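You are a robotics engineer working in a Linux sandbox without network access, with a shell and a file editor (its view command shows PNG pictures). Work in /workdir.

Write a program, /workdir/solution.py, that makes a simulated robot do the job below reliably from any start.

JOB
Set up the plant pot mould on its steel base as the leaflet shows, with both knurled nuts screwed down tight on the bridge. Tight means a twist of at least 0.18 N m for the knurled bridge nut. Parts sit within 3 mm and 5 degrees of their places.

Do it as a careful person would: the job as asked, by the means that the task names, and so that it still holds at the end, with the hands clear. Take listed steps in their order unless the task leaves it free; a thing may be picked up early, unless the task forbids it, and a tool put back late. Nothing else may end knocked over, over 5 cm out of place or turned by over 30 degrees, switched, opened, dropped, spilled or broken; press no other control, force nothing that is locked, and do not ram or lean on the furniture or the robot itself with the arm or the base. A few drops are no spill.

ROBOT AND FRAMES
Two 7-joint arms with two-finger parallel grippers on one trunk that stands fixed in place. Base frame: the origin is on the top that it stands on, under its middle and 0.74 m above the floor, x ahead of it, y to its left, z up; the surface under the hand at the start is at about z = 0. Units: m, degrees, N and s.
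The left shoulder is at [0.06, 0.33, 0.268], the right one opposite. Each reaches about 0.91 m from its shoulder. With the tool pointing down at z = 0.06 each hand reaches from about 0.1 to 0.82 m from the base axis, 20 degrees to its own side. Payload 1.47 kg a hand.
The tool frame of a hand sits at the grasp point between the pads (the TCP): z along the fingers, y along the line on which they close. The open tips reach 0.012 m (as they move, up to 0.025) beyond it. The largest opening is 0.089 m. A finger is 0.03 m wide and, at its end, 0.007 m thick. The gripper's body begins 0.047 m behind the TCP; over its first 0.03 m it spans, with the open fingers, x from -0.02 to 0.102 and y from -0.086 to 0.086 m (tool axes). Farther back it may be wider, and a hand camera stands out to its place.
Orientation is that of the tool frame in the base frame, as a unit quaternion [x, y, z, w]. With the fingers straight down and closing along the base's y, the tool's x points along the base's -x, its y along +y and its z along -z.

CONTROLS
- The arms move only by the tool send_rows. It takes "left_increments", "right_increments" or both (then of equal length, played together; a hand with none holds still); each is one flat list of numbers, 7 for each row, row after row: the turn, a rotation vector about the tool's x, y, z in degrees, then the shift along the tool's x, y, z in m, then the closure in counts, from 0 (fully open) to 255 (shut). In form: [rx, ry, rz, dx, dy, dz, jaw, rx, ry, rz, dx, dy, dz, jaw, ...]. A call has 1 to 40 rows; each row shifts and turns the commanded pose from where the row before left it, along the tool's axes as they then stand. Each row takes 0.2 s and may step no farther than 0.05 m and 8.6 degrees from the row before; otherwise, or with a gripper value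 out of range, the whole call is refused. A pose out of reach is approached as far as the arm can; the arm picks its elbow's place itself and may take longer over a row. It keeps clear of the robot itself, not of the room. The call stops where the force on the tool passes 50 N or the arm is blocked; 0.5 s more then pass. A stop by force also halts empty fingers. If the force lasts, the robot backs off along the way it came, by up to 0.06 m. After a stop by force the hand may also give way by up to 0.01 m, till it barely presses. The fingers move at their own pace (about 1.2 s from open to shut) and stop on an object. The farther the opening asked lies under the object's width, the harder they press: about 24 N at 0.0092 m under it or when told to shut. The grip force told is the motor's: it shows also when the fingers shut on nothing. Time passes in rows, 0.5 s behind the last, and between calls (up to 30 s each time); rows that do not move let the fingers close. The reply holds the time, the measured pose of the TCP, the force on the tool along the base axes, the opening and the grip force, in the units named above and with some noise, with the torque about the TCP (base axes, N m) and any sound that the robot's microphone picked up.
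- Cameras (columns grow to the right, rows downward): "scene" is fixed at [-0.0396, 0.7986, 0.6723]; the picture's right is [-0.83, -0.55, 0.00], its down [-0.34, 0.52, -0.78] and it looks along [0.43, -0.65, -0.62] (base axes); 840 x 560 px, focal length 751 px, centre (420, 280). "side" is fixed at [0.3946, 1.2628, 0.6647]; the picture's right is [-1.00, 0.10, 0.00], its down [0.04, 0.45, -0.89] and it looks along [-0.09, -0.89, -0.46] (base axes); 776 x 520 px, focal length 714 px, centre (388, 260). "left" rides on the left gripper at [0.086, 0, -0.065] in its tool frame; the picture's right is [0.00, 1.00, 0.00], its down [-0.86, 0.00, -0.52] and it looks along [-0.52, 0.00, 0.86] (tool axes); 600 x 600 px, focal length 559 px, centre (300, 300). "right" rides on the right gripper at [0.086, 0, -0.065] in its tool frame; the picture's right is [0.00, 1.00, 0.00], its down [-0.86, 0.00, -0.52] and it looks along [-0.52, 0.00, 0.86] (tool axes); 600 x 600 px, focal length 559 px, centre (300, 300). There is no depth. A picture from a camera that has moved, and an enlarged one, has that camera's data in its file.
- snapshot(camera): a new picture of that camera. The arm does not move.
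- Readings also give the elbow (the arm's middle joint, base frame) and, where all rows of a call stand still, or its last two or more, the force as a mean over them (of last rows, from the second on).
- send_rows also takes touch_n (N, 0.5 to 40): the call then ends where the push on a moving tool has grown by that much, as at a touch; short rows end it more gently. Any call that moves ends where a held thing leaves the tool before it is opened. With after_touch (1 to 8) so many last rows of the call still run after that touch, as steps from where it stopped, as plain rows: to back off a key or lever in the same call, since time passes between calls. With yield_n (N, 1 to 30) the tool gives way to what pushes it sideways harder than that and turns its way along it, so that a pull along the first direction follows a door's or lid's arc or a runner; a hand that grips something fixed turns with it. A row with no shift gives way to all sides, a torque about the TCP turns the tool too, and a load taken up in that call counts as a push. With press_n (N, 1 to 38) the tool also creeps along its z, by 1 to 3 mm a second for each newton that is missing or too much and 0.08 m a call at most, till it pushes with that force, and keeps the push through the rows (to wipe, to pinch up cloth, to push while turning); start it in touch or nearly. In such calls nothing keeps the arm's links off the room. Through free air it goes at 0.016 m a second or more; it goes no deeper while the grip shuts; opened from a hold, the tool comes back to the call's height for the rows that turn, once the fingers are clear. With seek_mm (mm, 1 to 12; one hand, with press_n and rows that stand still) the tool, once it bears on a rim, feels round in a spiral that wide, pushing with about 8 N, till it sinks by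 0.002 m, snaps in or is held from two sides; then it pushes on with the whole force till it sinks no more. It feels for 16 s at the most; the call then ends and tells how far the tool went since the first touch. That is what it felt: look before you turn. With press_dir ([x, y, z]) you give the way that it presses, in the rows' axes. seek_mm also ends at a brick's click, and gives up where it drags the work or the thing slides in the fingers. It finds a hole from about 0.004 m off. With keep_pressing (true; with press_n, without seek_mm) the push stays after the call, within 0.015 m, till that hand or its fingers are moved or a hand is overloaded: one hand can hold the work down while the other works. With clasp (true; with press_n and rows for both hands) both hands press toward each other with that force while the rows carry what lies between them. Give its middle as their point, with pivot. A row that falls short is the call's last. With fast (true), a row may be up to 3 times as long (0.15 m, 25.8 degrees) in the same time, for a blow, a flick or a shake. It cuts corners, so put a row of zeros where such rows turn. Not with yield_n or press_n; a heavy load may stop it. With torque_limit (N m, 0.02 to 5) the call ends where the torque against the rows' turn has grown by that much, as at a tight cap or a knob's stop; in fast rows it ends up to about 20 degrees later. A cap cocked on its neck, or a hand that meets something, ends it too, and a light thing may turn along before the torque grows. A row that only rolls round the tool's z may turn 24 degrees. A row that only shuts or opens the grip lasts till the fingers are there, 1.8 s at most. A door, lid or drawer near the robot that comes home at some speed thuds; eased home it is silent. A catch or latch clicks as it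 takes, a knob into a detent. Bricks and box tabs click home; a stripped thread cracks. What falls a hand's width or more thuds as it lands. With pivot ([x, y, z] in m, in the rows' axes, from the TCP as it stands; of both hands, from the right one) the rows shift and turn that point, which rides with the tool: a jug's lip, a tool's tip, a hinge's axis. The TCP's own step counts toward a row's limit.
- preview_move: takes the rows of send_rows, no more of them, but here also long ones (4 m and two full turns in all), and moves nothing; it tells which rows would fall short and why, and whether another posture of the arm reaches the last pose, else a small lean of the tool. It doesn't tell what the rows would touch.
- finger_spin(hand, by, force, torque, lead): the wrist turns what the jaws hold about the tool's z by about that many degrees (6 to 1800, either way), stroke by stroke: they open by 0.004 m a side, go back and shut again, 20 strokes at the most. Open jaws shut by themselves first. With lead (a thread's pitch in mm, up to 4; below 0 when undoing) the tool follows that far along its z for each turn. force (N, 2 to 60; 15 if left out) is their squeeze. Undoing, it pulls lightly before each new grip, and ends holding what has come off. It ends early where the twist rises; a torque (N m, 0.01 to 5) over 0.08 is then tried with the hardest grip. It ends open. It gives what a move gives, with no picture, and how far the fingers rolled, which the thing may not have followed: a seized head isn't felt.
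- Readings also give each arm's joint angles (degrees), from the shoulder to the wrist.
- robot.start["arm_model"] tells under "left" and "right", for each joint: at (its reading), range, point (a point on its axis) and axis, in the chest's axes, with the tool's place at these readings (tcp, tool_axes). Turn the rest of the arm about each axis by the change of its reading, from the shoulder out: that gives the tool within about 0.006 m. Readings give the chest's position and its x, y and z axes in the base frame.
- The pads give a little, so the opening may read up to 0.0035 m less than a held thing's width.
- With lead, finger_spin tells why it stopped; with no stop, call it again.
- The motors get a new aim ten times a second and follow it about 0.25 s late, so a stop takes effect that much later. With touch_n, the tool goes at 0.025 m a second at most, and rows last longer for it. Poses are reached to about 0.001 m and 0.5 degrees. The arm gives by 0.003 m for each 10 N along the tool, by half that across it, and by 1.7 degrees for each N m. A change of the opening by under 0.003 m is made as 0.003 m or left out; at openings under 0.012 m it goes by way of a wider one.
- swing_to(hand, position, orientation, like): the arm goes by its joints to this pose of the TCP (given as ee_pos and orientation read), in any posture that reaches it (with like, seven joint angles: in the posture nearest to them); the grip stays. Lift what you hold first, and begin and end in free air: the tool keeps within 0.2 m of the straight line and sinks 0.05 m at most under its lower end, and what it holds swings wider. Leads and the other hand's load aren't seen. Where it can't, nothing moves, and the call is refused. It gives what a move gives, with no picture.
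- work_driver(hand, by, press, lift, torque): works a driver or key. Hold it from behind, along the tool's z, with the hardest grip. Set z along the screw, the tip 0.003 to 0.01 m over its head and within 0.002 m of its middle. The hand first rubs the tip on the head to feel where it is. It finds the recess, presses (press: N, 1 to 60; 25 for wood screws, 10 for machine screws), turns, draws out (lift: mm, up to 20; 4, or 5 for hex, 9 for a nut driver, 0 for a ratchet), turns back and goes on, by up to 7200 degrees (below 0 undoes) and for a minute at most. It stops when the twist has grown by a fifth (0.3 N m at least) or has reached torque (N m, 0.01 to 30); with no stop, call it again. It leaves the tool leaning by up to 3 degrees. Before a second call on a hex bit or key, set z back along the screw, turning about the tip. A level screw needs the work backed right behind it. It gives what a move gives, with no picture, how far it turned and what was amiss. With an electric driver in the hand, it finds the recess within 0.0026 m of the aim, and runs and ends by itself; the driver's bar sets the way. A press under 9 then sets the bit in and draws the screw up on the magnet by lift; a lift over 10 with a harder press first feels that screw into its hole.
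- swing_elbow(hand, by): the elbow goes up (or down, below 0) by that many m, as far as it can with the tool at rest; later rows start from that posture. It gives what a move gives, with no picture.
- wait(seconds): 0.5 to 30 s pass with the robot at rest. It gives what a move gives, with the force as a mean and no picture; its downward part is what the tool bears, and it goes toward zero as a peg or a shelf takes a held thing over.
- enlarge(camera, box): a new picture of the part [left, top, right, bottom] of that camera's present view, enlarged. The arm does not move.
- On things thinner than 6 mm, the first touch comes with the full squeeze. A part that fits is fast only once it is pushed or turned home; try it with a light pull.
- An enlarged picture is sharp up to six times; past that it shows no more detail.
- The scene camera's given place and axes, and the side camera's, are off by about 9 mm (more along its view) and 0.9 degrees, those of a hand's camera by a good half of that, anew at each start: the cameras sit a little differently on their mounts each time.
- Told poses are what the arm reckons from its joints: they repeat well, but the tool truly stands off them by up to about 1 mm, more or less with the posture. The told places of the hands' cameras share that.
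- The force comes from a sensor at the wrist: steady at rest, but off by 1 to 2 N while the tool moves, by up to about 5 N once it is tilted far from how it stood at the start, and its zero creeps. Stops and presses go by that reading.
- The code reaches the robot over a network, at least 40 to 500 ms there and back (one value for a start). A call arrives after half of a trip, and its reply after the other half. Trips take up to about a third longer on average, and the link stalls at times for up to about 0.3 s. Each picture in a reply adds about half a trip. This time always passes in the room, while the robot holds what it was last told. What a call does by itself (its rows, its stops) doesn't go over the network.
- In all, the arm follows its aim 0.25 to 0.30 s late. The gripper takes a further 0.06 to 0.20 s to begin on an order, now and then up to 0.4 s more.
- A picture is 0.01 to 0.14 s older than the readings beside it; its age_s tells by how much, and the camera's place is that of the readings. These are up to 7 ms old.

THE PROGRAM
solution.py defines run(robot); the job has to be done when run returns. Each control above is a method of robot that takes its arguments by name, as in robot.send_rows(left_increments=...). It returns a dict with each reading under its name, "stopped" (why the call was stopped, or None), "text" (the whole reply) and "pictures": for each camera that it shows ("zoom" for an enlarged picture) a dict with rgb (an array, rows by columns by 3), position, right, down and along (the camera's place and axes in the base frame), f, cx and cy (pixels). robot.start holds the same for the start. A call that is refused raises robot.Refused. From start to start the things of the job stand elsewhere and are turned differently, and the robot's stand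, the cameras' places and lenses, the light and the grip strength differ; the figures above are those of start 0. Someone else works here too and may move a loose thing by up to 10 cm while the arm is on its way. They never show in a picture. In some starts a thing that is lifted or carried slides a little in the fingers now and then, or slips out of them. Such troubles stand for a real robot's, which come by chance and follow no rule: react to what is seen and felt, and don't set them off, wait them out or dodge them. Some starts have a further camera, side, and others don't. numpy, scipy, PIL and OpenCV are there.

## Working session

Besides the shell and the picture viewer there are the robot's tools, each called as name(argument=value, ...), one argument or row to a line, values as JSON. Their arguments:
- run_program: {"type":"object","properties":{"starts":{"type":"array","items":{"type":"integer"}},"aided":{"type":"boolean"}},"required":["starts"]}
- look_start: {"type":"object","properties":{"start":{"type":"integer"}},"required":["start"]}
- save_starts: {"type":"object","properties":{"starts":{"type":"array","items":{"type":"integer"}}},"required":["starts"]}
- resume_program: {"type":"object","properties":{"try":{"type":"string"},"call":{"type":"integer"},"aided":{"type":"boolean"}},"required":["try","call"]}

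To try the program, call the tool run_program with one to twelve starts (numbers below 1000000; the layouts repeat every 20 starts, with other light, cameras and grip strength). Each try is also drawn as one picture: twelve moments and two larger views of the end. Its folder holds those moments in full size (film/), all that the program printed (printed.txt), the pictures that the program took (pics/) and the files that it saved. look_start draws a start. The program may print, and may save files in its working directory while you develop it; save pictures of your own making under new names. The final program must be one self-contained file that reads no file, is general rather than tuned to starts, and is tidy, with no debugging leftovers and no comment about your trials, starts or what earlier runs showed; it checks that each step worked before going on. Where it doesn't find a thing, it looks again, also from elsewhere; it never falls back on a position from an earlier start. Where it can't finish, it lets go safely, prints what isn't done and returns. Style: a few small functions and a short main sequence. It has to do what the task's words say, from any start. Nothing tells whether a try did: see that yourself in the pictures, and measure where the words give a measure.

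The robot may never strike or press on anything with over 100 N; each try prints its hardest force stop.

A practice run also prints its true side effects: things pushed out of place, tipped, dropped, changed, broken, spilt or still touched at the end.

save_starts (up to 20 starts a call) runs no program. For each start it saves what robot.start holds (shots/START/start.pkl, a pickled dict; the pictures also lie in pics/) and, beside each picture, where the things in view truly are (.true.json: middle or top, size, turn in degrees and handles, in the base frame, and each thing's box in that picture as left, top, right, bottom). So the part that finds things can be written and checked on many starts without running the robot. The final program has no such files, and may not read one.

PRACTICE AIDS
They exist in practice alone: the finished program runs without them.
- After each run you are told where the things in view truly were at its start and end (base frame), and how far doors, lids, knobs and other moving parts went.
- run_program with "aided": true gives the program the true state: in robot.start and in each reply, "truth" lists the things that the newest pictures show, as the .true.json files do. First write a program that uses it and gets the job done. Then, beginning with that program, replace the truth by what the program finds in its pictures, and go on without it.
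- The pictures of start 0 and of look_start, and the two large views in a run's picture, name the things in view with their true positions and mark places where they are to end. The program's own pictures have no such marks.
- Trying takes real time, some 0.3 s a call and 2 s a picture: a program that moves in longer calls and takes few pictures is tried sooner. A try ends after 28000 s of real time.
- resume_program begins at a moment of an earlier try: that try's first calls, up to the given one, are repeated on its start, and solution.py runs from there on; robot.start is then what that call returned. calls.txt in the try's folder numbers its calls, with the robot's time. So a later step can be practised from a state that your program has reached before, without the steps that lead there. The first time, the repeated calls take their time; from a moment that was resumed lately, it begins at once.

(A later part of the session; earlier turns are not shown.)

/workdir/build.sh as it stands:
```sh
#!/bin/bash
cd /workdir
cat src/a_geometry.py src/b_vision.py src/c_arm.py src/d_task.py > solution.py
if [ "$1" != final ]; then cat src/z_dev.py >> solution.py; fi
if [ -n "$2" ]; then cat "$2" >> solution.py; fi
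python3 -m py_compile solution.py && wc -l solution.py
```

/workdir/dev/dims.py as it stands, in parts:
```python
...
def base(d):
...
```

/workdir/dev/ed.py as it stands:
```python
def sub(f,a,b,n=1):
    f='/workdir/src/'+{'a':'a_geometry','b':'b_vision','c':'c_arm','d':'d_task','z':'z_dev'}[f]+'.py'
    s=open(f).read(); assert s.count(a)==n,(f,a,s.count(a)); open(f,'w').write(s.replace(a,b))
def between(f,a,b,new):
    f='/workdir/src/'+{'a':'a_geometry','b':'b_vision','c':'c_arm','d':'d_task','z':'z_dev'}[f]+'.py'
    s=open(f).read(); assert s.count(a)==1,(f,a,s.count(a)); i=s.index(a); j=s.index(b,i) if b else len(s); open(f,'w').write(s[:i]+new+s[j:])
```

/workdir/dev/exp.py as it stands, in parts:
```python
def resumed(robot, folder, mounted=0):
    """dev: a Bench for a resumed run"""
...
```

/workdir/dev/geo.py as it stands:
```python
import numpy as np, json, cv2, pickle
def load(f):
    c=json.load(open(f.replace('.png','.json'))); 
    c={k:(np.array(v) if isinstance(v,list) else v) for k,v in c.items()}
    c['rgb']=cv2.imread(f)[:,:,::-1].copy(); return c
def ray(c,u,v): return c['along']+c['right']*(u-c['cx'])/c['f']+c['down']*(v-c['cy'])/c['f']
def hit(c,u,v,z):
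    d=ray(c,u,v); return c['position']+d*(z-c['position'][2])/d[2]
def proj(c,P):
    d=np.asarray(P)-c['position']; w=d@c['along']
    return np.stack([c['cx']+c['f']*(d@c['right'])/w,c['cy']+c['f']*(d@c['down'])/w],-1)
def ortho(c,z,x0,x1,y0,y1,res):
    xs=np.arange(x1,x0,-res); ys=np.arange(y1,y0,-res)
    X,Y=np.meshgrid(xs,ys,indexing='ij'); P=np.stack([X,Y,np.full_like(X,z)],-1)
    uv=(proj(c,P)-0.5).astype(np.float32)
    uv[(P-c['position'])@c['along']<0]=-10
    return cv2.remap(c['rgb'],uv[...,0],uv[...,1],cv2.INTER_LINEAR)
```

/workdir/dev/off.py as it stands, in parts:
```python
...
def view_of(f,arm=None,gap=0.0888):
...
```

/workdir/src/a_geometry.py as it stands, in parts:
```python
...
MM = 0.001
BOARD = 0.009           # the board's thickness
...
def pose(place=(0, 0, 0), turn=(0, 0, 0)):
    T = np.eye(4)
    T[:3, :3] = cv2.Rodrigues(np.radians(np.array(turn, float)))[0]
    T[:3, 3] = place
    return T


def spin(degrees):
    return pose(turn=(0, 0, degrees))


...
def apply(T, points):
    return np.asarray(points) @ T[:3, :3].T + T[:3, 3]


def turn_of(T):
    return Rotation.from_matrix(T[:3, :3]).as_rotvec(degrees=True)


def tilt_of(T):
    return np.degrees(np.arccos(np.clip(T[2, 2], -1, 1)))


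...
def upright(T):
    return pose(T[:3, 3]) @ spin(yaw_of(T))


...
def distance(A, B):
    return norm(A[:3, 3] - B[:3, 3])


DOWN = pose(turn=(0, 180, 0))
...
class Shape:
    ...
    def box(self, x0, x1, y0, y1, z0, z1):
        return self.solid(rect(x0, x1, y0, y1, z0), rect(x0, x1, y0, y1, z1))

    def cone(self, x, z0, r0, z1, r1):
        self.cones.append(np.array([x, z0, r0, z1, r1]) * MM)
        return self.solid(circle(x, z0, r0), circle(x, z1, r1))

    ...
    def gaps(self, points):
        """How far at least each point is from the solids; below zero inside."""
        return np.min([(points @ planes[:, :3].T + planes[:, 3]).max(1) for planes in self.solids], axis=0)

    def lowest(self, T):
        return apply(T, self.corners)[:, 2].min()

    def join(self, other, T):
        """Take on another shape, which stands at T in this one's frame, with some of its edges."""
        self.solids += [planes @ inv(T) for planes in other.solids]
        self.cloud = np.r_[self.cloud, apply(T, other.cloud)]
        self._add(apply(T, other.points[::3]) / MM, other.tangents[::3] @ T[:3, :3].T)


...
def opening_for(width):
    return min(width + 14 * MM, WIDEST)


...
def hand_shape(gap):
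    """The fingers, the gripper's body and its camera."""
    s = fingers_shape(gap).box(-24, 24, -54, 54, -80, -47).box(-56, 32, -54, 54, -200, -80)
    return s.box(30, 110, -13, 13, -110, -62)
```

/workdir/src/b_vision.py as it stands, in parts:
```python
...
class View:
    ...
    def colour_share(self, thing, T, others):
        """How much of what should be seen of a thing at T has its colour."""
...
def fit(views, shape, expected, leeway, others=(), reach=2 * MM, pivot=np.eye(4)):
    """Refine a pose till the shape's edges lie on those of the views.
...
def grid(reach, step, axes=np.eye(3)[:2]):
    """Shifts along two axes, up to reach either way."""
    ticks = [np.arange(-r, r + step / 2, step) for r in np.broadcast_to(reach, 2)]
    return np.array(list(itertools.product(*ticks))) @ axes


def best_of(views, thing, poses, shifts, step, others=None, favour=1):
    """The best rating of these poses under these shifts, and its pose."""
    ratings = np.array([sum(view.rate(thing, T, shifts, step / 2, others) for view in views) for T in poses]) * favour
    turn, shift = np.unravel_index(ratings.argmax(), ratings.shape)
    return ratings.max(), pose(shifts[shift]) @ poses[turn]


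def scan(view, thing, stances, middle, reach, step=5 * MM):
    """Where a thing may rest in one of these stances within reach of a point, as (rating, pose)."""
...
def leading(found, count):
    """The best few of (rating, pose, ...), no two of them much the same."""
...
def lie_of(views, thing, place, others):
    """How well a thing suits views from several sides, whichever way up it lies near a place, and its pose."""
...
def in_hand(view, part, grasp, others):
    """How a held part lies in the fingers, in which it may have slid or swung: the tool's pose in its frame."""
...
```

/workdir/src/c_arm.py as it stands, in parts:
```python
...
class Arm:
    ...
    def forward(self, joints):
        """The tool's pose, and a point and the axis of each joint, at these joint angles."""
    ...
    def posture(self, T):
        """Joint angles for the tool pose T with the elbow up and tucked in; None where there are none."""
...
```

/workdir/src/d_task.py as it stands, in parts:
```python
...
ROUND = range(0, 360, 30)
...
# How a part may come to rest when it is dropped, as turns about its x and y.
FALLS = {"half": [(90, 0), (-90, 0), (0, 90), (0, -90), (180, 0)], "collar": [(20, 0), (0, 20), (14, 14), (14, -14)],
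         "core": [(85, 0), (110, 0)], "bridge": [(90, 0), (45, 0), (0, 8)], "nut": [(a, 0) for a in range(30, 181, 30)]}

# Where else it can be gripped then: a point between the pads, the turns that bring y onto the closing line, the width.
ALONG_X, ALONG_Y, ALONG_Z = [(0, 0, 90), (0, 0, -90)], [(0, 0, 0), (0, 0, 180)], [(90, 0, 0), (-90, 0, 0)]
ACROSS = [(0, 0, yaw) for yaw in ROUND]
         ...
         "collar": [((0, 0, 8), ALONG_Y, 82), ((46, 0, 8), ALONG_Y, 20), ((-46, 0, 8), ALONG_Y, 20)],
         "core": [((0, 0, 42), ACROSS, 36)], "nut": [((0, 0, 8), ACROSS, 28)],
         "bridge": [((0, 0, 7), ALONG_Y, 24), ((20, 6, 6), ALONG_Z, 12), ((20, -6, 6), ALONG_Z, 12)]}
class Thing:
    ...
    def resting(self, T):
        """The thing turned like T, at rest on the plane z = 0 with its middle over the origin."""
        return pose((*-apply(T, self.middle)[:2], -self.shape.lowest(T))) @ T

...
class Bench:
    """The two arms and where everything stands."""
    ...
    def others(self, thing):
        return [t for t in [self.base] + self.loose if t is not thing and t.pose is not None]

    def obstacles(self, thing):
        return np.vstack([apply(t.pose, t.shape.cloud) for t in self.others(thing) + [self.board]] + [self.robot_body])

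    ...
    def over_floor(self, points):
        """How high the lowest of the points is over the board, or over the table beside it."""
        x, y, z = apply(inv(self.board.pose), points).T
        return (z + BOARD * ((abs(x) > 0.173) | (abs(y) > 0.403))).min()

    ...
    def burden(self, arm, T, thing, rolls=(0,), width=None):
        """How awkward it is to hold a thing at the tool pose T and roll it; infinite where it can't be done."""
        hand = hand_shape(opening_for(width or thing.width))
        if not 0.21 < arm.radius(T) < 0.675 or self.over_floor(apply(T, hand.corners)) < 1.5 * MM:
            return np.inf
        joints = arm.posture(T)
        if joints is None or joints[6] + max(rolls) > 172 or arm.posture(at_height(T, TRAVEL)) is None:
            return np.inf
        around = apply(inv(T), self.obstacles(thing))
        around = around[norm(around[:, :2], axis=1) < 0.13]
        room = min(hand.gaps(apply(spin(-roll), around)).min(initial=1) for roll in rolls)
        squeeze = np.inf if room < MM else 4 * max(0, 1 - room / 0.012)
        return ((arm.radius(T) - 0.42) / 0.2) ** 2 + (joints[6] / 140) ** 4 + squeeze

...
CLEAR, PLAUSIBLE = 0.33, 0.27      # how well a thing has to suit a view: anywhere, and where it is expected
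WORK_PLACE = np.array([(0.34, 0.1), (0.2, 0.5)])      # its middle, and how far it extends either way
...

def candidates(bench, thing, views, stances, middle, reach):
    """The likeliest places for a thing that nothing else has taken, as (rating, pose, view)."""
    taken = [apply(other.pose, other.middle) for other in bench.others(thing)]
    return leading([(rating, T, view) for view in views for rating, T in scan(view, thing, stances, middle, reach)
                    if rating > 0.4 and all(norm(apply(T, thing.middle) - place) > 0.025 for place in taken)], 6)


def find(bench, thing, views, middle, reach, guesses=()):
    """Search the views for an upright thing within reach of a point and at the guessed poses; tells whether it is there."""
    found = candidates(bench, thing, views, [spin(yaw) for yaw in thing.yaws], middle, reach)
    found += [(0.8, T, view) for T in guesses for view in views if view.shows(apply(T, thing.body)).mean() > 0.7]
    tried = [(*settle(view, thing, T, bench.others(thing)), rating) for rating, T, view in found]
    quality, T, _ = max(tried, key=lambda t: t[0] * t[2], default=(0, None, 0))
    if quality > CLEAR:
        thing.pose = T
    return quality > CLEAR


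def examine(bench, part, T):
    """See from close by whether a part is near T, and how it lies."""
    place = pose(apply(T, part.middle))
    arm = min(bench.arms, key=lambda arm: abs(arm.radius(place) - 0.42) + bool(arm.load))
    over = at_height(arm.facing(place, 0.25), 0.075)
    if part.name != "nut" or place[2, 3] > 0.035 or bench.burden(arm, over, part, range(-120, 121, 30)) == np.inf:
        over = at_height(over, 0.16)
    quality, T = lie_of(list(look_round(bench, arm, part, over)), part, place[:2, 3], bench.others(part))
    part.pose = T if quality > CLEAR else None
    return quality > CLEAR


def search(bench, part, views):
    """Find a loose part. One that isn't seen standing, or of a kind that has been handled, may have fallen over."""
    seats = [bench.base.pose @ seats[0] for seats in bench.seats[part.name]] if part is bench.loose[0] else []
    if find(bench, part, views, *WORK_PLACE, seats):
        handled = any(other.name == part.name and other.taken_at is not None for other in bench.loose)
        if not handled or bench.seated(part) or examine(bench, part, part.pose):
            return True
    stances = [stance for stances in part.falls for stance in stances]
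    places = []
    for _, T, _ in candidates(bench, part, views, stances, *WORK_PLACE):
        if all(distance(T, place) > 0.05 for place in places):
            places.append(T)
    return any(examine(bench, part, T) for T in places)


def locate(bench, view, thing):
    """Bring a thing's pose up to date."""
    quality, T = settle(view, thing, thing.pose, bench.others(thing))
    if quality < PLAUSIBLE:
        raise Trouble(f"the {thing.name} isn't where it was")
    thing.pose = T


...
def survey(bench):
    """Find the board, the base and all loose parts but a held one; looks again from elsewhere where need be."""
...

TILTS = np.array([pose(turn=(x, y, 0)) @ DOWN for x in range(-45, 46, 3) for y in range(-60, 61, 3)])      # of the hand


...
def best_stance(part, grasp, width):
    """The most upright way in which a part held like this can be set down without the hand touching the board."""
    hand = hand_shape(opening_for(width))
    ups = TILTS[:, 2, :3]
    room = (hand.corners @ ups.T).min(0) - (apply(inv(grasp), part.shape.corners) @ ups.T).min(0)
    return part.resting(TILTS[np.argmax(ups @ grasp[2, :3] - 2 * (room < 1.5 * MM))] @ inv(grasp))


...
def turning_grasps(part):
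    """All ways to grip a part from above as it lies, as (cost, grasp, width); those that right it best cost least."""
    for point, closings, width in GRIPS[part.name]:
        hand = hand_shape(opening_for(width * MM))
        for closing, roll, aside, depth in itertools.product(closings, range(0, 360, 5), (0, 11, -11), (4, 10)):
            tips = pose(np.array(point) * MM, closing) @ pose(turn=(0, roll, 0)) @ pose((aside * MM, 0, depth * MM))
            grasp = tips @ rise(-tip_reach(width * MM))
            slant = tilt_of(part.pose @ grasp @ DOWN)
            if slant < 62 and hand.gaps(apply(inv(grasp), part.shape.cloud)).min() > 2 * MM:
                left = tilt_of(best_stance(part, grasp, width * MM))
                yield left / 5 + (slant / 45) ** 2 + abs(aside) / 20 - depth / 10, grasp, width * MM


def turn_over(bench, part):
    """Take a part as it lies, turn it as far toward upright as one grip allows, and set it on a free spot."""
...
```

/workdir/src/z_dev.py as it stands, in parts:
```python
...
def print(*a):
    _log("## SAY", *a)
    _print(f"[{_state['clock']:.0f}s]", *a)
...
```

```bash
cd /workdir/dev && python3 - <<'E'
from ed import *
between('d','def candidates(','    found += [(0.8','''def candidates(bench, thing, views, stances, middle, reach):
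    """Likely places for a thing that nothing else has taken, as (rating, pose, view)."""
    taken = [apply(other.pose, other.middle) for other in bench.others(thing)]
    return [(rating, T, view) for view in views for rating, T in scan(view, thing, stances, middle, reach)
            if rating > 0.4 and all(norm(apply(T, thing.middle) - place) > 0.025 for place in taken)]


def find(bench, thing, views, middle, reach, guesses=()):
    """Search the views for an upright thing within reach of a point and at the guessed poses; tells whether it is there."""
    found = leading(candidates(bench, thing, views, [spin(yaw) for yaw in thing.yaws], middle, reach), 6)
''')
sub('d','''    part.pose = T if quality > CLEAR else None
    return quality > CLEAR
''','''    part.pose = T if quality > PLAUSIBLE else None
    return quality > PLAUSIBLE
''')
between('d','    stances = [stance for stances in part.falls','def locate(','''    found, places = candidates(bench, part, views, sum(part.falls, []), *WORK_PLACE), []
    for _, T, _ in sorted(found, key=lambda option: -option[0]):
        if all(distance(T, place) > 0.07 for place in places):
            places.append(T)
    return any(examine(bench, part, T) for T in places[:3])


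''')
E
cat > t27.py <<'E'
from off import *
st=pickle.load(open('/workdir/shots/0/start.pkl','rb'))
class R: start=st
def job(a):
    name,ns,pl,fall=a
    b=Bench(R); P={p.name:p for p in b.loose}; th=P[name]
    views=[view_of(f'/workdir/runs/027_start12/v{n:03d}.pkl') for n in ns]
    for d in (8,15,22,30):
        qs=[]
        for az in range(0,360,45):
            S=pose(turn=(d*np.cos(np.radians(az)),d*np.sin(np.radians(az)),0))@pose(turn=(*fall,0))
            th.falls=[[th.resting(spin(y)@S) for y in range(0,360,th.yaws.step)]]
            qs.append(lie_of(views,th,np.array(pl),[])[0])
        print(name,fall,d,np.round(qs,2),flush=True)
from multiprocessing import Pool
Pool(2).map(job,[('half',(22,23,24),(0.28,0.3),(-90,0)),('half',(28,29,30),(0.283,-0.052),(0,0)),('core',(34,35,36),(0.47,-0.154),(0,0)),('bridge',(40,41,42),(0.468,0.116),(90,0)),('nut',(46,47,48),(0.373,-0.056),(0,0))],1)
E
python3 t27.py | sort -s -k1,3
```

```text
bridge (90, 0) 8 [0.36 0.27 0.18 0.24 0.36 0.33 0.19 0.24]
bridge (90, 0) 15 [0.17 0.1  0.09 0.12 0.09 0.08 0.13 0.11]
bridge (90, 0) 22 [0.11 0.07 0.11 0.12 0.13 0.08 0.08 0.08]
bridge (90, 0) 30 [0.16 0.08 0.11 0.06 0.08 0.07 0.1  0.05]
core (0, 0) 8 [0.47 0.78 0.81 0.78 0.78 0.2  0.19 0.63]
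core (0, 0) 15 [0.13 0.16 0.13 0.14 0.13 0.14 0.13 0.12]
core (0, 0) 22 [0.12 0.14 0.12 0.11 0.12 0.14 0.12 0.11]
core (0, 0) 30 [0.08 0.13 0.12 0.15 0.12 0.12 0.1  0.15]
half (-90, 0) 8 [0.86 0.85 0.26 0.86 0.86 0.86 0.86 0.87]
half (-90, 0) 15 [0.24 0.26 0.2  0.19 0.85 0.41 0.3  0.13]
half (-90, 0) 22 [0.14 0.13 0.15 0.21 0.15 0.2  0.14 0.11]
half (-90, 0) 30 [0.16 0.14 0.21 0.16 0.12 0.1  0.18 0.15]
half (0, 0) 8 [0.18 0.66 0.8  0.14 0.84 0.18 0.14 0.27]
half (0, 0) 15 [0.16 0.18 0.14 0.13 0.27 0.15 0.16 0.13]
half (0, 0) 22 [0.14 0.09 0.23 0.12 0.17 0.14 0.13 0.11]
half (0, 0) 30 [0.09 0.13 0.11 0.13 0.11 0.11 0.13 0.12]
nut (0, 0) 8 [0.69 0.7  0.69 0.7  0.7  0.69 0.69 0.7 ]
nut (0, 0) 15 [0.69 0.7  0.69 0.7  0.7  0.7  0.69 0.7 ]
nut (0, 0) 22 [0.65 0.66 0.65 0.48 0.65 0.66 0.65 0.66]
nut (0, 0) 30 [0.27 0.26 0.27 0.26 0.27 0.26 0.27 0.26]
```

```bash
cd /workdir/dev && python3 - <<'E'
from ed import *
between('b','def lie_of(','def in_hand(','''def climb(views, thing, T):
    """Turn and shift a rough pose, in ever smaller steps, toward a better rating."""
    cube = np.array(list(itertools.product((-1, 0, 1), repeat=3)))
    levers = norm(np.cross(thing.shape.corners[:, None] - thing.middle, np.eye(3)), axis=2).max(0)
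    for step in np.array(STEPS) * MM:
        turns = [T @ pose(thing.middle, turn) @ pose(-thing.middle) for turn in cube * np.degrees(step / levers)]
        T = best_of(views, thing, turns, cube * step / 2, step)[1]
    return T


STEPS = (6, 6, 6, 4, 4, 2)
def lie_of(views, thing, place, others):
    """How well a thing suits views from several sides, whichever way up it lies near a place, and its pose."""
    shifts = np.vstack([grid(0.024, 0.006) + (0, 0, z) for z in (0, BOARD, 2 * BOARD)])
    options = []
    for stances in thing.falls:
        for _, T in leading([best_of(views, thing, [pose((*place, 0)) @ S], shifts, 0.006) for S in stances], 3):
            T, share = fit(views, thing.shape, climb(views, thing, T), [5, 5, 5, 10, 10, 10], others, 3 * MM)
            quality = share * np.mean([view.colour_share(thing, T, others) for view in views])
            afloat = min(abs(thing.shape.lowest(T) - level) for level in thing.levels)
            options.append((quality * (1 + np.exp(-(afloat / 0.0015) ** 2)), quality, T))
    return max(options, key=lambda option: option[0])[1:]


''')
E
time python3 t27.py | sort -s -k1,3
```

```text
bridge (90, 0) 8 [0.35 0.39 0.36 0.36 0.38 0.4  0.37 0.38]
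bridge (90, 0) 15 [0.37 0.36 0.36 0.36 0.36 0.36 0.36 0.37]
bridge (90, 0) 22 [0.38 0.32 0.13 0.34 0.37 0.37 0.14 0.37]
bridge (90, 0) 30 [0.38 0.07 0.15 0.14 0.38 0.09 0.07 0.13]
core (0, 0) 8 [0.8  0.81 0.81 0.8  0.81 0.8  0.81 0.81]
core (0, 0) 15 [0.81 0.81 0.8  0.81 0.8  0.81 0.81 0.8 ]
core (0, 0) 22 [0.8  0.8  0.8  0.8  0.8  0.8  0.81 0.81]
core (0, 0) 30 [0.8  0.81 0.8  0.8  0.77 0.81 0.8  0.8 ]
half (-90, 0) 8 [0.86 0.86 0.86 0.86 0.86 0.86 0.86 0.86]
half (-90, 0) 15 [0.86 0.86 0.86 0.86 0.86 0.86 0.86 0.86]
half (-90, 0) 22 [0.86 0.86 0.86 0.86 0.86 0.86 0.86 0.86]
half (-90, 0) 30 [0.86 0.86 0.86 0.86 0.86 0.86 0.86 0.86]
half (0, 0) 8 [0.84 0.84 0.84 0.83 0.84 0.84 0.84 0.83]
half (0, 0) 15 [0.83 0.84 0.84 0.84 0.83 0.84 0.84 0.84]
half (0, 0) 22 [0.84 0.83 0.83 0.84 0.83 0.84 0.84 0.84]
half (0, 0) 30 [0.84 0.84 0.84 0.84 0.84 0.84 0.84 0.84]
nut (0, 0) 8 [0.68 0.69 0.69 0.7  0.69 0.66 0.69 0.69]
nut (0, 0) 15 [0.7  0.68 0.7  0.69 0.7  0.68 0.7  0.68]
nut (0, 0) 22 [0.69 0.68 0.7  0.7  0.69 0.7  0.7  0.69]
nut (0, 0) 30 [0.7  0.68 0.69 0.69 0.68 0.68 0.69 0.68]
real	2m21.576s
user	4m7.391s
sys	0m2.623s
```

```bash
cd /workdir/dev && python3 - <<'E'
from ed import *
sub('b','''np.array(STEPS) * MM''','''np.array((6, 6, 6, 4, 4, 2)) * MM''')
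sub('b','''STEPS = (6, 6, 6, 4, 4, 2)
''','')
between('d','FALLS = {','# Where else','''FALLS = {"half": [(90, 0), (-90, 0), (0, 90), (0, -90), (180, 0)], "collar": [(20, 0), (0, 20)], "core": [(90, 0)],
         "bridge": [(45, 0), (90, 0)], "nut": [(45, 0), (90, 0), (135, 0), (180, 0)]}

''')
sub('d','rating > 0.4 and','rating > 0.3 and')
E
cat > t28.py <<'E'
from off import *
import off
st=pickle.load(open('/workdir/shots/0/start.pkl','rb'))
class R: start=st
class Stop(Exception): pass
def job(a):
    name,fall,xy=a
    b=Bench(R); b.board.pose=pose((0.339,0.116,BOARD)); b.base.pose=pose((0.249,0.145,BOARD))@spin(76)
    for p,T in zip(b.loose,[pose((0.28,0.305,BOARD))@spin(20),pose((0.3,-0.058,BOARD))@spin(74),pose((0.435,0.425,BOARD))@spin(-14),pose((0.47,-0.154,BOARD)),pose((0.43,0.116,0.019))@spin(90),pose((0.373,-0.056,BOARD)),pose((0.397,-0.213,BOARD))]): p.pose=T
    part=[p for p in b.loose if p.name==name][0]
    out=[]
    for yaw in (0,70,160,250):
        part.pose=pose((*xy,BOARD))@part.resting(spin(yaw)@pose(turn=(*fall,0)))
        info=[]
        b.go_to=lambda arm,T: info.append((arm,T))
        for arm in b.arms:
            arm.set_gap=lambda g:0; arm.lower=lambda T,**k:0; arm.release=lambda:0
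        off.examine=lambda *a:True
        t0=time.time()
        try:
            turn_over(b,part)
            arm,T=info[0]; U=info[1][1]
            out.append(f"{name} {fall} yaw {yaw}: {arm.side} w{arm.width*1000:.0f} slant {tilt_of(T@DOWN):.0f} J{arm.posture(T).round().astype(int).tolist()} -> slant {tilt_of(U@DOWN):.0f} tilt {tilt_of(U@inv(arm.grasp)):.0f} at {U[:2,3]} J{arm.posture(U).round().astype(int).tolist()} {time.time()-t0:.0f}s")
        except Trouble as e: out.append(f"{name} {fall} yaw {yaw}: {e} {time.time()-t0:.0f}s")
        for arm in b.arms: arm.load=None
    print('\n'.join(out),flush=True)
from multiprocessing import Pool
Pool(2).map(job,[('half',(-90,0),(0.27,0.32)),('half',(90,0),(0.27,0.32)),('half',(0,90),(0.27,0.32)),('half',(180,0),(0.27,0.32)),('core',(85,0),(0.46,-0.13)),('bridge',(90,0),(0.42,0.28)),('nut',(180,0),(0.373,-0.056)),('nut',(90,0),(0.373,-0.056)),('collar',(15,0),(0.42,0.42))],1)
E
time python3 t28.py
```

```text
half (-90, 0) yaw 0: the fingers sit askew on the half 1s
half (-90, 0) yaw 70: the fingers sit askew on the half 1s
half (-90, 0) yaw 160: the fingers sit askew on the half 1s
half (-90, 0) yaw 250: the fingers sit askew on the half 1s
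half (90, 0) yaw 0: the fingers sit askew on the half 2s
half (90, 0) yaw 70: the fingers sit askew on the half 1s
half (90, 0) yaw 160: the fingers sit askew on the half 1s
half (90, 0) yaw 250: the fingers sit askew on the half 1s
half (0, 90) yaw 0: the fingers sit askew on the half 1s
half (0, 90) yaw 70: the fingers sit askew on the half 1s
half (0, 90) yaw 160: the fingers sit askew on the half 1s
half (0, 90) yaw 250: the fingers sit askew on the half 1s
half (180, 0) yaw 0: the fingers sit askew on the half 2s
half (180, 0) yaw 70: the fingers sit askew on the half 2s
half (180, 0) yaw 160: the fingers sit askew on the half 2s
half (180, 0) yaw 250: the fingers sit askew on the half 2s
core (85, 0) yaw 0: the fingers sit askew on the core 1s
core (85, 0) yaw 70: the fingers sit askew on the core 2s
core (85, 0) yaw 160: the fingers sit askew on the core 1s
core (85, 0) yaw 250: the fingers sit askew on the core 1s
bridge (90, 0) yaw 0: the fingers sit askew on the bridge 0s
bridge (90, 0) yaw 70: the fingers sit askew on the bridge 1s
bridge (90, 0) yaw 160: the fingers sit askew on the bridge 1s
bridge (90, 0) yaw 250: the fingers sit askew on the bridge 1s
nut (90, 0) yaw 0: the fingers sit askew on the nut 1s
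nut (90, 0) yaw 70: the fingers sit askew on the nut 1s
nut (90, 0) yaw 160: the fingers sit askew on the nut 1s
nut (90, 0) yaw 250: the fingers sit askew on the nut 1s
nut (180, 0) yaw 0: the fingers sit askew on the nut 1s
nut (180, 0) yaw 70: the fingers sit askew on the nut 1s
nut (180, 0) yaw 160: the fingers sit askew on the nut 1s
nut (180, 0) yaw 250: the fingers sit askew on the nut 1s
collar (15, 0) yaw 0: the fingers sit askew on the collar 1s
collar (15, 0) yaw 70: the fingers sit askew on the collar 1s
collar (15, 0) yaw 160: the fingers sit askew on the collar 1s
collar (15, 0) yaw 250: the fingers sit askew on the collar 1s
real	0m22.235s
user	0m39.975s
sys	0m0.131s
```

```bash
cd /workdir/dev && sed -i 's/arm.set_gap=lambda g:0;/arm.gap=0; arm.set_gap=lambda g:0;/' t28.py && time python3 t28.py
```

```text
half (-90, 0) yaw 0: left w64 slant 30 J[-34, -45, 0, 149, 24, 94, 53] -> slant 60 tilt 0 at [0.37 0.14] J[19, 30, 0, 95, 18, 112, -163] 8s
half (-90, 0) yaw 70: left w64 slant 0 J[3, -54, 0, 151, 0, 83, 163] -> slant 60 tilt 30 at [ 0.27 -0.17] J[87, 20, 0, 115, -70, 67, 130] 44s
half (-90, 0) yaw 160: left w64 slant 30 J[42, -55, 0, 154, -28, 92, -66] -> slant 57 tilt 3 at [0.36 0.06] J[28, 32, 0, 93, 24, 108, -156] 21s
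half (-90, 0) yaw 250: left w64 slant 35 J[11, -14, 0, 125, -5, 104, -9] -> slant 54 tilt 1 at [0.38 0.18] J[16, 23, 0, 100, 14, 109, -166] 4s
half (90, 0) yaw 0: left w64 slant 15 J[23, -52, 0, 150, -14, 88, 115] -> slant 48 tilt 27 at [ 0.26 -0.15] J[84, 12, 0, 119, -58, 60, -60] 44s
half (90, 0) yaw 70: left w64 slant 35 J[11, -14, 0, 125, -5, 104, -9] -> slant 54 tilt 1 at [0.36 0.19] J[15, 20, 0, 105, 13, 108, -167] 3s
half (90, 0) yaw 160: left w64 slant 30 J[-27, -35, 0, 142, 20, 96, 41] -> slant 60 tilt 0 at [0.36 0.19] J[15, 26, 0, 100, 14, 112, -167] 3s
half (90, 0) yaw 250: left w64 slant 0 J[3, -54, 0, 151, 0, 83, 163] -> slant 60 tilt 30 at [ 0.3  -0.16] J[85, 36, 0, 90, -52, 90, 132] 43s
half (0, 90) yaw 0: left w36 slant 30 J[2, -20, 0, 129, 1, 101, 2] -> slant 60 tilt 0 at [0.35 0.14] J[63, 4, 0, 133, -47, 87, 146] 5s
half (0, 90) yaw 70: left w36 slant 30 J[-27, -35, 0, 142, 20, 96, 41] -> slant 60 tilt 0 at [0.35 0.14] J[63, 4, 0, 133, -47, 87, 146] 4s
half (0, 90) yaw 160: left w36 slant 0 J[3, -54, 0, 151, 0, 83, -17] -> slant 54 tilt 36 at [ 0.4  -0.11] J[72, 26, 0, 98, -54, 79, -55] 41s
half (0, 90) yaw 250: right w36 slant 25 J[73, 15, 0, 100, -2, 40, 4] -> slant 54 tilt 11 at [ 0.41 -0.12] J[8, -26, 15, 159, 96, 35, 64] 41s
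core (85, 0) yaw 0: right w36 slant 25 J[11, -13, 0, 127, 28, 63, 89] -> slant 60 tilt 0 at [ 0.46 -0.08] J[51, 38, 0, 81, -36, 110, 144] 1s
core (85, 0) yaw 70: right w36 slant 25 J[16, 16, 0, 90, 14, 95, -145] -> slant 51 tilt 9 at [ 0.42 -0.12] J[20, -24, 15, 158, -85, 21, -68] 2s
core (85, 0) yaw 160: right w36 slant 25 J[37, 17, 0, 88, -14, 96, -32] -> slant 60 tilt 0 at [ 0.43 -0.14] J[13, -21, 0, 158, 99, 40, -130] 1s
core (85, 0) yaw 250: right w36 slant 25 J[23, -21, 15, 136, -20, 52, -112] -> slant 60 tilt 0 at [ 0.46 -0.13] J[3, 0, 0, 137, 70, 67, -133] 1s
bridge (90, 0) yaw 0: left w12 slant 5 J[7, -13, 0, 123, 1, 75, 7] -> slant 45 tilt 45 at [0.42 0.02] J[22, 10, 0, 121, 49, 67, -35] 5s
bridge (90, 0) yaw 70: left w12 slant 5 J[1, -20, 0, 129, 5, 72, 70] -> slant 45 tilt 45 at [0.42 0.02] J[22, 10, 0, 121, 49, 67, -35] 6s
bridge (90, 0) yaw 160: left w12 slant 5 J[8, -21, 0, 130, -1, 76, -12] -> slant 45 tilt 45 at [0.37 0.11] J[25, 20, 0, 103, 15, 100, 111] 2s
bridge (90, 0) yaw 250: left w12 slant 5 J[7, -22, 0, 131, 5, 72, 76] -> slant 45 tilt 45 at [0.37 0.11] J[25, 20, 0, 103, 15, 100, 111] 1s
nut (180, 0) yaw 0: right w28 slant 0 J[41, -10, 0, 120, 0, 69, 11] -> slant 64 tilt 116 at [ 0.37 -0.07] J[19, -16, 0, 159, 97, 51, -119] 2s
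nut (180, 0) yaw 70: right w28 slant 0 J[41, -10, 0, 120, 0, 69, 1] -> slant 64 tilt 116 at [ 0.38 -0.05] J[62, 32, 0, 94, -36, 107, 129] 2s
nut (180, 0) yaw 160: right w28 slant 0 J[41, -10, 0, 120, 0, 69, 1] -> slant 64 tilt 116 at [ 0.38 -0.05] J[62, 32, 0, 94, -36, 107, 129] 3s
nut (180, 0) yaw 250: right w28 slant 0 J[41, -10, 0, 120, 0, 69, 1] -> slant 64 tilt 116 at [ 0.38 -0.05] J[62, 32, 0, 94, -36, 107, 129] 3s
nut (90, 0) yaw 0: right w28 slant 20 J[12, -24, 15, 136, 28, 61, 104] -> slant 60 tilt 10 at [ 0.37 -0.07] J[17, -11, 0, 153, 82, 57, -135] 1s
nut (90, 0) yaw 70: right w28 slant 20 J[29, 1, 0, 108, 15, 84, 46] -> slant 60 tilt 10 at [ 0.37 -0.07] J[17, -11, 0, 153, 82, 57, -135] 1s
nut (90, 0) yaw 160: right w28 slant 20 J[47, 9, 0, 97, -8, 92, -22] -> slant 60 tilt 10 at [ 0.37 -0.08] J[15, -12, 0, 154, 81, 58, -135] 1s
nut (90, 0) yaw 250: right w28 slant 15 J[35, -19, 15, 131, -10, 63, -106] -> slant 60 tilt 15 at [ 0.38 -0.07] J[16, -9, 0, 151, 82, 57, -135] 1s
half (180, 0) yaw 0: left w36 slant 45 J[1, -1, 0, 114, 1, 112, 1] -> slant 75 tilt 69 at [0.37 0.01] J[61, 56, 0, 56, -33, 138, 112] 25s
half (180, 0) yaw 70: left w36 slant 45 J[-38, -18, 0, 133, 23, 105, 30] -> slant 75 tilt 69 at [0.37 0.01] J[61, 56, 0, 56, -33, 138, 112] 24s
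half (180, 0) yaw 160: left w36 slant 45 J[13, -2, 0, 115, -6, 111, -7] -> slant 75 tilt 69 at [ 0.44 -0.09] J[72, 37, 0, 91, -66, 95, 95] 42s
half (180, 0) yaw 250: left w36 slant 45 J[-37, -18, 0, 133, 23, 104, 31] -> slant 75 tilt 69 at [ 0.44 -0.09] J[72, 37, 0, 91, -66, 95, 95] 46s
collar (15, 0) yaw 0: left w82 slant 15 J[-3, -22, 0, 133, -16, 69, 2] -> slant 0 tilt 0 at [0.35 0.07] J[42, -10, 0, 139, 0, 51, -48] 14s
collar (15, 0) yaw 70: left w82 slant 15 J[-9, -7, 0, 117, -7, 84, 63] -> slant 0 tilt 0 at [0.35 0.07] J[42, -10, 0, 139, 0, 51, -48] 18s
collar (15, 0) yaw 160: left w82 slant 15 J[-22, -11, 0, 121, 11, 81, -45] -> slant 0 tilt 0 at [0.35 0.07] J[42, -10, 0, 139, 0, 51, -48] 15s
collar (15, 0) yaw 250: left w82 slant 16 J[-24, -29, 0, 140, 16, 62, 39] -> slant 6 tilt 1 at [0.35 0.06] J[45, -7, 0, 135, -5, 56, -42] 15s
real	4m26.307s
user	7m39.806s
sys	0m7.641s
```

```bash
cd /workdir/dev && python3 - <<'E'
from ed import *
sub('d','"nut": [((0, 0, 8), ACROSS, 28)]','"nut": [((0, 0, 7), ACROSS, 28)]')
sub('d','if slant < 62 and','if slant < 68 and')
sub('d','TILTS = np.array([pose(turn=(x, y, 0)) @ DOWN for x in range(-45, 46, 3) for y in range(-60, 61, 3)])      # of the hand',
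 'TILTS = np.array([pose(turn=(x, y, 0)) @ DOWN for x in range(-45, 46, 3) for y in range(-60, 61, 3)\n                  if np.hypot(x, y) < 61])      # of the hand')
sub('a','.box(-56, 32, -54, 54, -200, -80)','.box(-56, 32, -54, 54, -200, -80).cone(0, -290, 45, -200, 45)')
sub('d','''        around = apply(inv(T), self.obstacles(thing))
        around = around[norm(around[:, :2], axis=1) < 0.13]
        room = min(hand.gaps(apply(spin(-roll), around)).min(initial=1) for roll in rolls)
''','''        obstacles, wrist = self.obstacles(thing), arm.forward(joints)[1][5]
        around = apply(inv(T), obstacles)
        around = around[norm(around[:, :2], axis=1) < 0.13]
        room = min(wrist[2] - 0.09, norm(obstacles[obstacles[:, 2] < 0.13] - wrist, axis=1).min() - 0.07,
                   *(hand.gaps(apply(spin(-roll), around)).min(initial=1) for roll in rolls))
''')
E
sed -i "s/^Pool(2).map(job,.*/Pool(2).map(job,[('half',(-90,0),(0.3,-0.15)),('nut',(180,0),(0.373,-0.056)),('nut',(180,0),(0.5,0.06)),('nut',(90,0),(0.373,-0.056))],1)/" t28.py; time python3 t28.py
```

```text
half (-90, 0) yaw 0: right w64 slant 10 J[7, -33, 30, 135, 7, 80, -60] -> slant 60 tilt 20 at [ 0.3  -0.18] J[-12, -30, 0, 167, 61, 76, -136] 2s
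half (-90, 0) yaw 70: right w64 slant 15 J[9, -50, 30, 148, 12, 68, -132] -> slant 60 tilt 15 at [ 0.33 -0.17] J[-3, -2, 0, 142, 47, 85, -147] 3s
half (-90, 0) yaw 160: left w64 slant 30 J[74, 42, 0, 51, -18, 111, -39] -> slant 60 tilt 0 at [ 0.33 -0.14] J[39, 32, 0, 96, 54, 87, -132] 2s
half (-90, 0) yaw 250: right w64 slant 30 J[18, -13, 0, 124, 18, 93, 35] -> slant 60 tilt 0 at [ 0.28 -0.15] J[-4, -36, 0, 172, 65, 72, -133] 1s
nut (180, 0) yaw 0: right w28 slant 5 J[43, -5, 0, 114, -2, 75, -17] -> slant 61 tilt 114 at [ 0.37 -0.07] J[13, -6, 0, 147, 74, 65, -127] 3s
nut (180, 0) yaw 70: right w28 slant 5 J[41, -4, 0, 114, 0, 75, 1] -> slant 61 tilt 114 at [ 0.37 -0.07] J[13, -6, 0, 147, 74, 65, -127] 3s
nut (180, 0) yaw 160: right w28 slant 5 J[41, -4, 0, 114, 0, 75, 1] -> slant 61 tilt 114 at [ 0.37 -0.07] J[13, -6, 0, 147, 74, 65, -127] 3s
nut (180, 0) yaw 250: right w28 slant 5 J[41, -4, 0, 114, 0, 75, 1] -> slant 61 tilt 114 at [ 0.37 -0.07] J[13, -6, 0, 147, 74, 65, -127] 3s
nut (90, 0) yaw 0: right w28 slant 20 J[12, -24, 15, 136, 28, 61, 104] -> slant 60 tilt 10 at [ 0.37 -0.07] J[17, -11, 0, 153, 82, 57, -135] 2s
nut (90, 0) yaw 70: right w28 slant 20 J[29, 1, 0, 108, 15, 84, 46] -> slant 60 tilt 10 at [ 0.37 -0.07] J[17, -11, 0, 153, 82, 57, -135] 2s
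nut (90, 0) yaw 160: right w28 slant 20 J[47, 9, 0, 98, -8, 92, -22] -> slant 60 tilt 10 at [ 0.37 -0.08] J[15, -12, 0, 154, 81, 58, -136] 2s
nut (90, 0) yaw 250: right w28 slant 15 J[35, -19, 15, 131, -10, 63, -106] -> slant 60 tilt 15 at [ 0.38 -0.07] J[16, -9, 0, 151, 82, 57, -135] 2s
nut (180, 0) yaw 0: there is no room for the nut 60s
nut (180, 0) yaw 70: left w28 slant 50 J[48, -12, 0, 136, -65, 46, 101] -> slant 24 tilt 106 at [ 0.47 -0.03] J[44, 38, 0, 71, -6, 94, -15] 4s
nut (180, 0) yaw 160: left w28 slant 50 J[48, -12, 0, 136, -65, 46, 101] -> slant 24 tilt 106 at [ 0.47 -0.03] J[44, 38, 0, 71, -6, 94, -15] 4s
nut (180, 0) yaw 250: left w28 slant 50 J[48, -12, 0, 136, -65, 46, 101] -> slant 24 tilt 106 at [ 0.47 -0.03] J[44, 38, 0, 71, -6, 94, -15] 4s
real	1m20.752s
user	2m21.704s
sys	0m4.031s
```

```bash
cd /workdir/dev && python3 - <<'E'
from ed import *
sub('d','yield left / 5 +','yield left / 2 +')
E
cat > t29.py <<'E'
from off import *
st=pickle.load(open('/workdir/shots/0/start.pkl','rb'))
class R: start=st
b=Bench(R); b.board.pose=pose((0.339,0.116,BOARD)); b.base.pose=pose((0.249,0.145,BOARD))@spin(76)
part=b.loose[-1]; part.pose=pose((0.5,0.06,BOARD))@part.resting(pose(turn=(180,0,0)))
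seen=set()
for c,g,w in sorted(turning_grasps(part),key=lambda o:o[0])[:150]:
    S=best_stance(part,g,w); key=round(c,2)
    if key in seen: continue
    seen.add(key)
    T=part.pose@g; U=pose((0.42,0,BOARD))@S@g
    print(round(c,1),'pick',turn_of(inv(upright(T@DOWN))@T@DOWN).round(),'floor %.1f'%(1000*b.over_floor(apply(T,hand_shape(0.042).corners))),'put',turn_of(inv(upright(U@DOWN))@U@DOWN).round(),round(tilt_of(S)),
      [round(min(b.burden(a,pose((0.42,0,BOARD))@spin(y)@S@g,part) for y in ROUND),1) for a in b.arms])
E
python3 t29.py
```

```text
29.1 pick [  0. -65.   0.] floor -61.4 put [-9. 60.  0.] 55 [np.float64(1.1), np.float64(1.3)]
29.7 pick [  0. -65.   0.] floor -58.9 put [-9. 60.  0.] 55 [np.float64(1.1), np.float64(1.2)]
31.3 pick [  0. -60.   0.] floor -50.6 put [-9. 60.  0.] 60 [np.float64(1.1), np.float64(1.3)]
31.9 pick [  0. -60.   0.] floor -47.6 put [-9. 60.  0.] 60 [np.float64(1.1), np.float64(1.2)]
33.5 pick [  0. -55.   0.] floor -39.3 put [-9. 60.  0.] 65 [np.float64(1.1), np.float64(1.3)]
34.1 pick [  0. -55.   0.] floor -35.9 put [-9. 60.  0.] 65 [np.float64(1.1), np.float64(1.2)]
35.7 pick [  0. -50.  -0.] floor -27.6 put [-9. 60.  0.] 70 [np.float64(1.1), np.float64(1.3)]
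36.3 pick [  0. -50.  -0.] floor -23.8 put [-9. 60.  0.] 70 [np.float64(1.1), np.float64(1.2)]
36.7 pick [  0. -65.   0.] floor -48.9 put [ 0. 45.  0.] 70 [np.float64(1.1), np.float64(1.1)]
37.2 pick [ 0. 65.  0.] floor -17.8 put [ -3. -45.  -0.] 70 [np.float64(0.1), np.float64(0.1)]
37.9 pick [  0. -45.   0.] floor -15.6 put [-9. 60.  0.] 75 [np.float64(1.1), np.float64(1.3)]
38.1 pick [ 0. 65. -0.] floor -20.4 put [ -6. -42.   0.] 73 [np.float64(0.1), np.float64(0.1)]
38.2 pick [ 0. 65. -0.] floor -7.8 put [  0. -42.   0.] 73 [np.float64(0.1), np.float64(0.1)]
```

```bash
cd /workdir/dev && sed -i 's/\[:150\]:/:/; s/^    S=best_stance(part,g,w); key=round(c,2)/    if b.over_floor(apply(part.pose@g,hand_shape(0.042).corners))<0.0015 or len(seen)>12: continue\n    S=best_stance(part,g,w); key=round(c,2)/' t29.py && python3 t29.py
```

```text
47.7 pick [  0. -25.   0.] floor 2.3 put [-9. 60.  0.] 95 [np.float64(1.1), np.float64(1.2)]
49.2 pick [ 0. 65.  0.] floor 2.1 put [  0. -21.   0.] 94 [np.float64(0.1), np.float64(0.1)]
50.1 pick [  0. -20.   0.] floor 4.3 put [-9. 60.  0.] 100 [np.float64(1.1), np.float64(1.2)]
51.3 pick [-0. 15.  0.] floor 2.2 put [ -9. -60.   0.] 104 [inf, inf]
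51.4 pick [ 0. 60. -0.] floor 2.1 put [  0. -21.   0.] 99 [np.float64(0.1), np.float64(0.1)]
52.1 pick [ 0. 55. -0.] floor 2.0 put [  0. -24.   0.] 101 [np.float64(0.1), np.float64(0.1)]
52.5 pick [  0. -15.   0.] floor 5.2 put [-9. 60.  0.] 104 [np.float64(1.1), np.float64(1.2)]
53.4 pick [  0. -25.   0.] floor 7.0 put [ 0. 48.  0.] 107 [np.float64(1.2), np.float64(1.2)]
53.6 pick [-0. 55. -0.] floor 2.0 put [  0. -21.   0.] 104 [np.float64(0.1), np.float64(0.1)]
54.3 pick [  0. -20.   0.] floor 8.1 put [ 0. 51.  0.] 109 [np.float64(1.2), np.float64(1.2)]
54.4 pick [ 0. 50. -0.] floor 2.0 put [  0. -24.   0.] 106 [np.float64(0.1), np.float64(0.1)]
54.9 pick [  0. -10.   0.] floor 4.8 put [-9. 60.  0.] 109 [np.float64(1.1), np.float64(1.2)]
55.3 pick [-0. 25.  0.] floor 2.3 put [ -6. -45.   0.] 110 [np.float64(0.1), np.float64(0.1)]
```

```bash
cd /workdir/dev && python3 - <<'E'
from ed import *
sub('d','''    return part.resting(TILTS[np.argmax(ups @ grasp[2, :3] - 2 * (room < 1.5 * MM))] @ inv(grasp))''','''    return part.resting(TILTS[np.argmax(ups @ grasp[2, :3] + 200 * np.minimum(room, 1.5 * MM))] @ inv(grasp))''')
sub('d','self.over_floor(apply(T, hand.corners))','self.over_floor(apply(T, hand.cloud))')
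E
cat > topple.py <<'E'


GOAL = np.eye(4)
def best_stance(part, grasp, width):
    hand = hand_shape(opening_for(width))
    ups = TILTS[:, 2, :3]
    room = (hand.corners @ ups.T).min(0) - (apply(inv(grasp), part.shape.corners) @ ups.T).min(0)
    return part.resting(TILTS[np.argmax(ups @ (GOAL @ grasp)[2, :3] + 200 * np.minimum(room, 1.5 * MM))] @ inv(grasp))


_tg = turning_grasps
def turning_grasps(part):
    for cost, grasp, width in _tg(part):
        S = best_stance(part, grasp, width)
        yield cost + (tilt_of(S @ inv(GOAL)) - tilt_of(S)) / 2, grasp, width


def topple(bench, part, turn):
    global GOAL
    GOAL = pose(turn=turn)
    try:
        for _ in range(3):
            turn_over(bench, part)
            if tilt_of(part.pose @ inv(GOAL)) < 15 or (len(part.yaws) == 1 and abs(tilt_of(part.pose) - tilt_of(GOAL)) < 15): break
    except Trouble as why:
        print("topple", why)
    GOAL = np.eye(4)
E
cat resume.py topple.py - > exp.py <<'E'


def run(robot):
    bench = resumed(robot, "023_start12")
    survey(bench)
    h1, h2, collar, core, bridge, n1, n2 = bench.loose
    topple(bench, core, (85, 0, 0))
    topple(bench, n1, (180, 0, 0))
    print("toppled")
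E
cd .. && ./build.sh dev dev/exp.py; cat runs/027_start12/calls.txt | tail -2
```

```text
1389 solution.py
302 514.5 s wait
303 514.6 s snapshot
```

resume_program(
  try="023_start12",
  call=60,
)

```text
start 12: the program ran to its end; ended at 322 s after 77 calls; force stops 0; side effects: none; picture: runs/028_start12/film.png
truly, at the start (base frame, m): steel mould base middle [0.249, 0.145, 0.063], turned 76.0 degrees; silicone mould half middle [0.279, 0.306, 0.037], turned -70.0 degrees; silicone mould half middle [0.279, -0.074, 0.037], turned 75.0 degrees; clamping collar middle [0.435, 0.425, 0.017], turned -14.0 degrees; pot core middle [0.47, -0.153, 0.05], turned -68.0 degrees; core bridge middle [0.429, 0.116, 0.025], turned -90.0 degrees; knurled bridge nut middle [0.374, -0.057, 0.016], turned 104.0 degrees; knurled bridge nut middle [0.397, -0.213, 0.016], turned -155.0 degrees; pot mould work board middle [0.339, 0.116, 0.01], turned -90.0 degrees; pot mould leaflet middle [0.629, 0.135, 0.133], turned -89.0 degrees
truly, at the end (base frame, m): steel mould base middle [0.249, 0.145, 0.063], turned 76.0 degrees; silicone mould half middle [0.279, 0.306, 0.037], turned -70.0 degrees; silicone mould half middle [0.279, -0.074, 0.037], turned 75.0 degrees; clamping collar middle [0.435, 0.425, 0.017], turned -14.0 degrees; pot core middle [0.449, -0.119, 0.026], turned -16.0 degrees; core bridge middle [0.429, 0.116, 0.025], turned -90.0 degrees; knurled bridge nut middle [0.363, -0.036, 0.016], turned 75.0 degrees; knurled bridge nut middle [0.397, -0.213, 0.016], turned -155.0 degrees; pot mould work board middle [0.339, 0.116, 0.01], turned -90.0 degrees; pot mould leaflet middle [0.629, 0.135, 0.133], turned -89.0 degrees
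[322s] topple the nut isn't in the fingers
[322s] toppled
```

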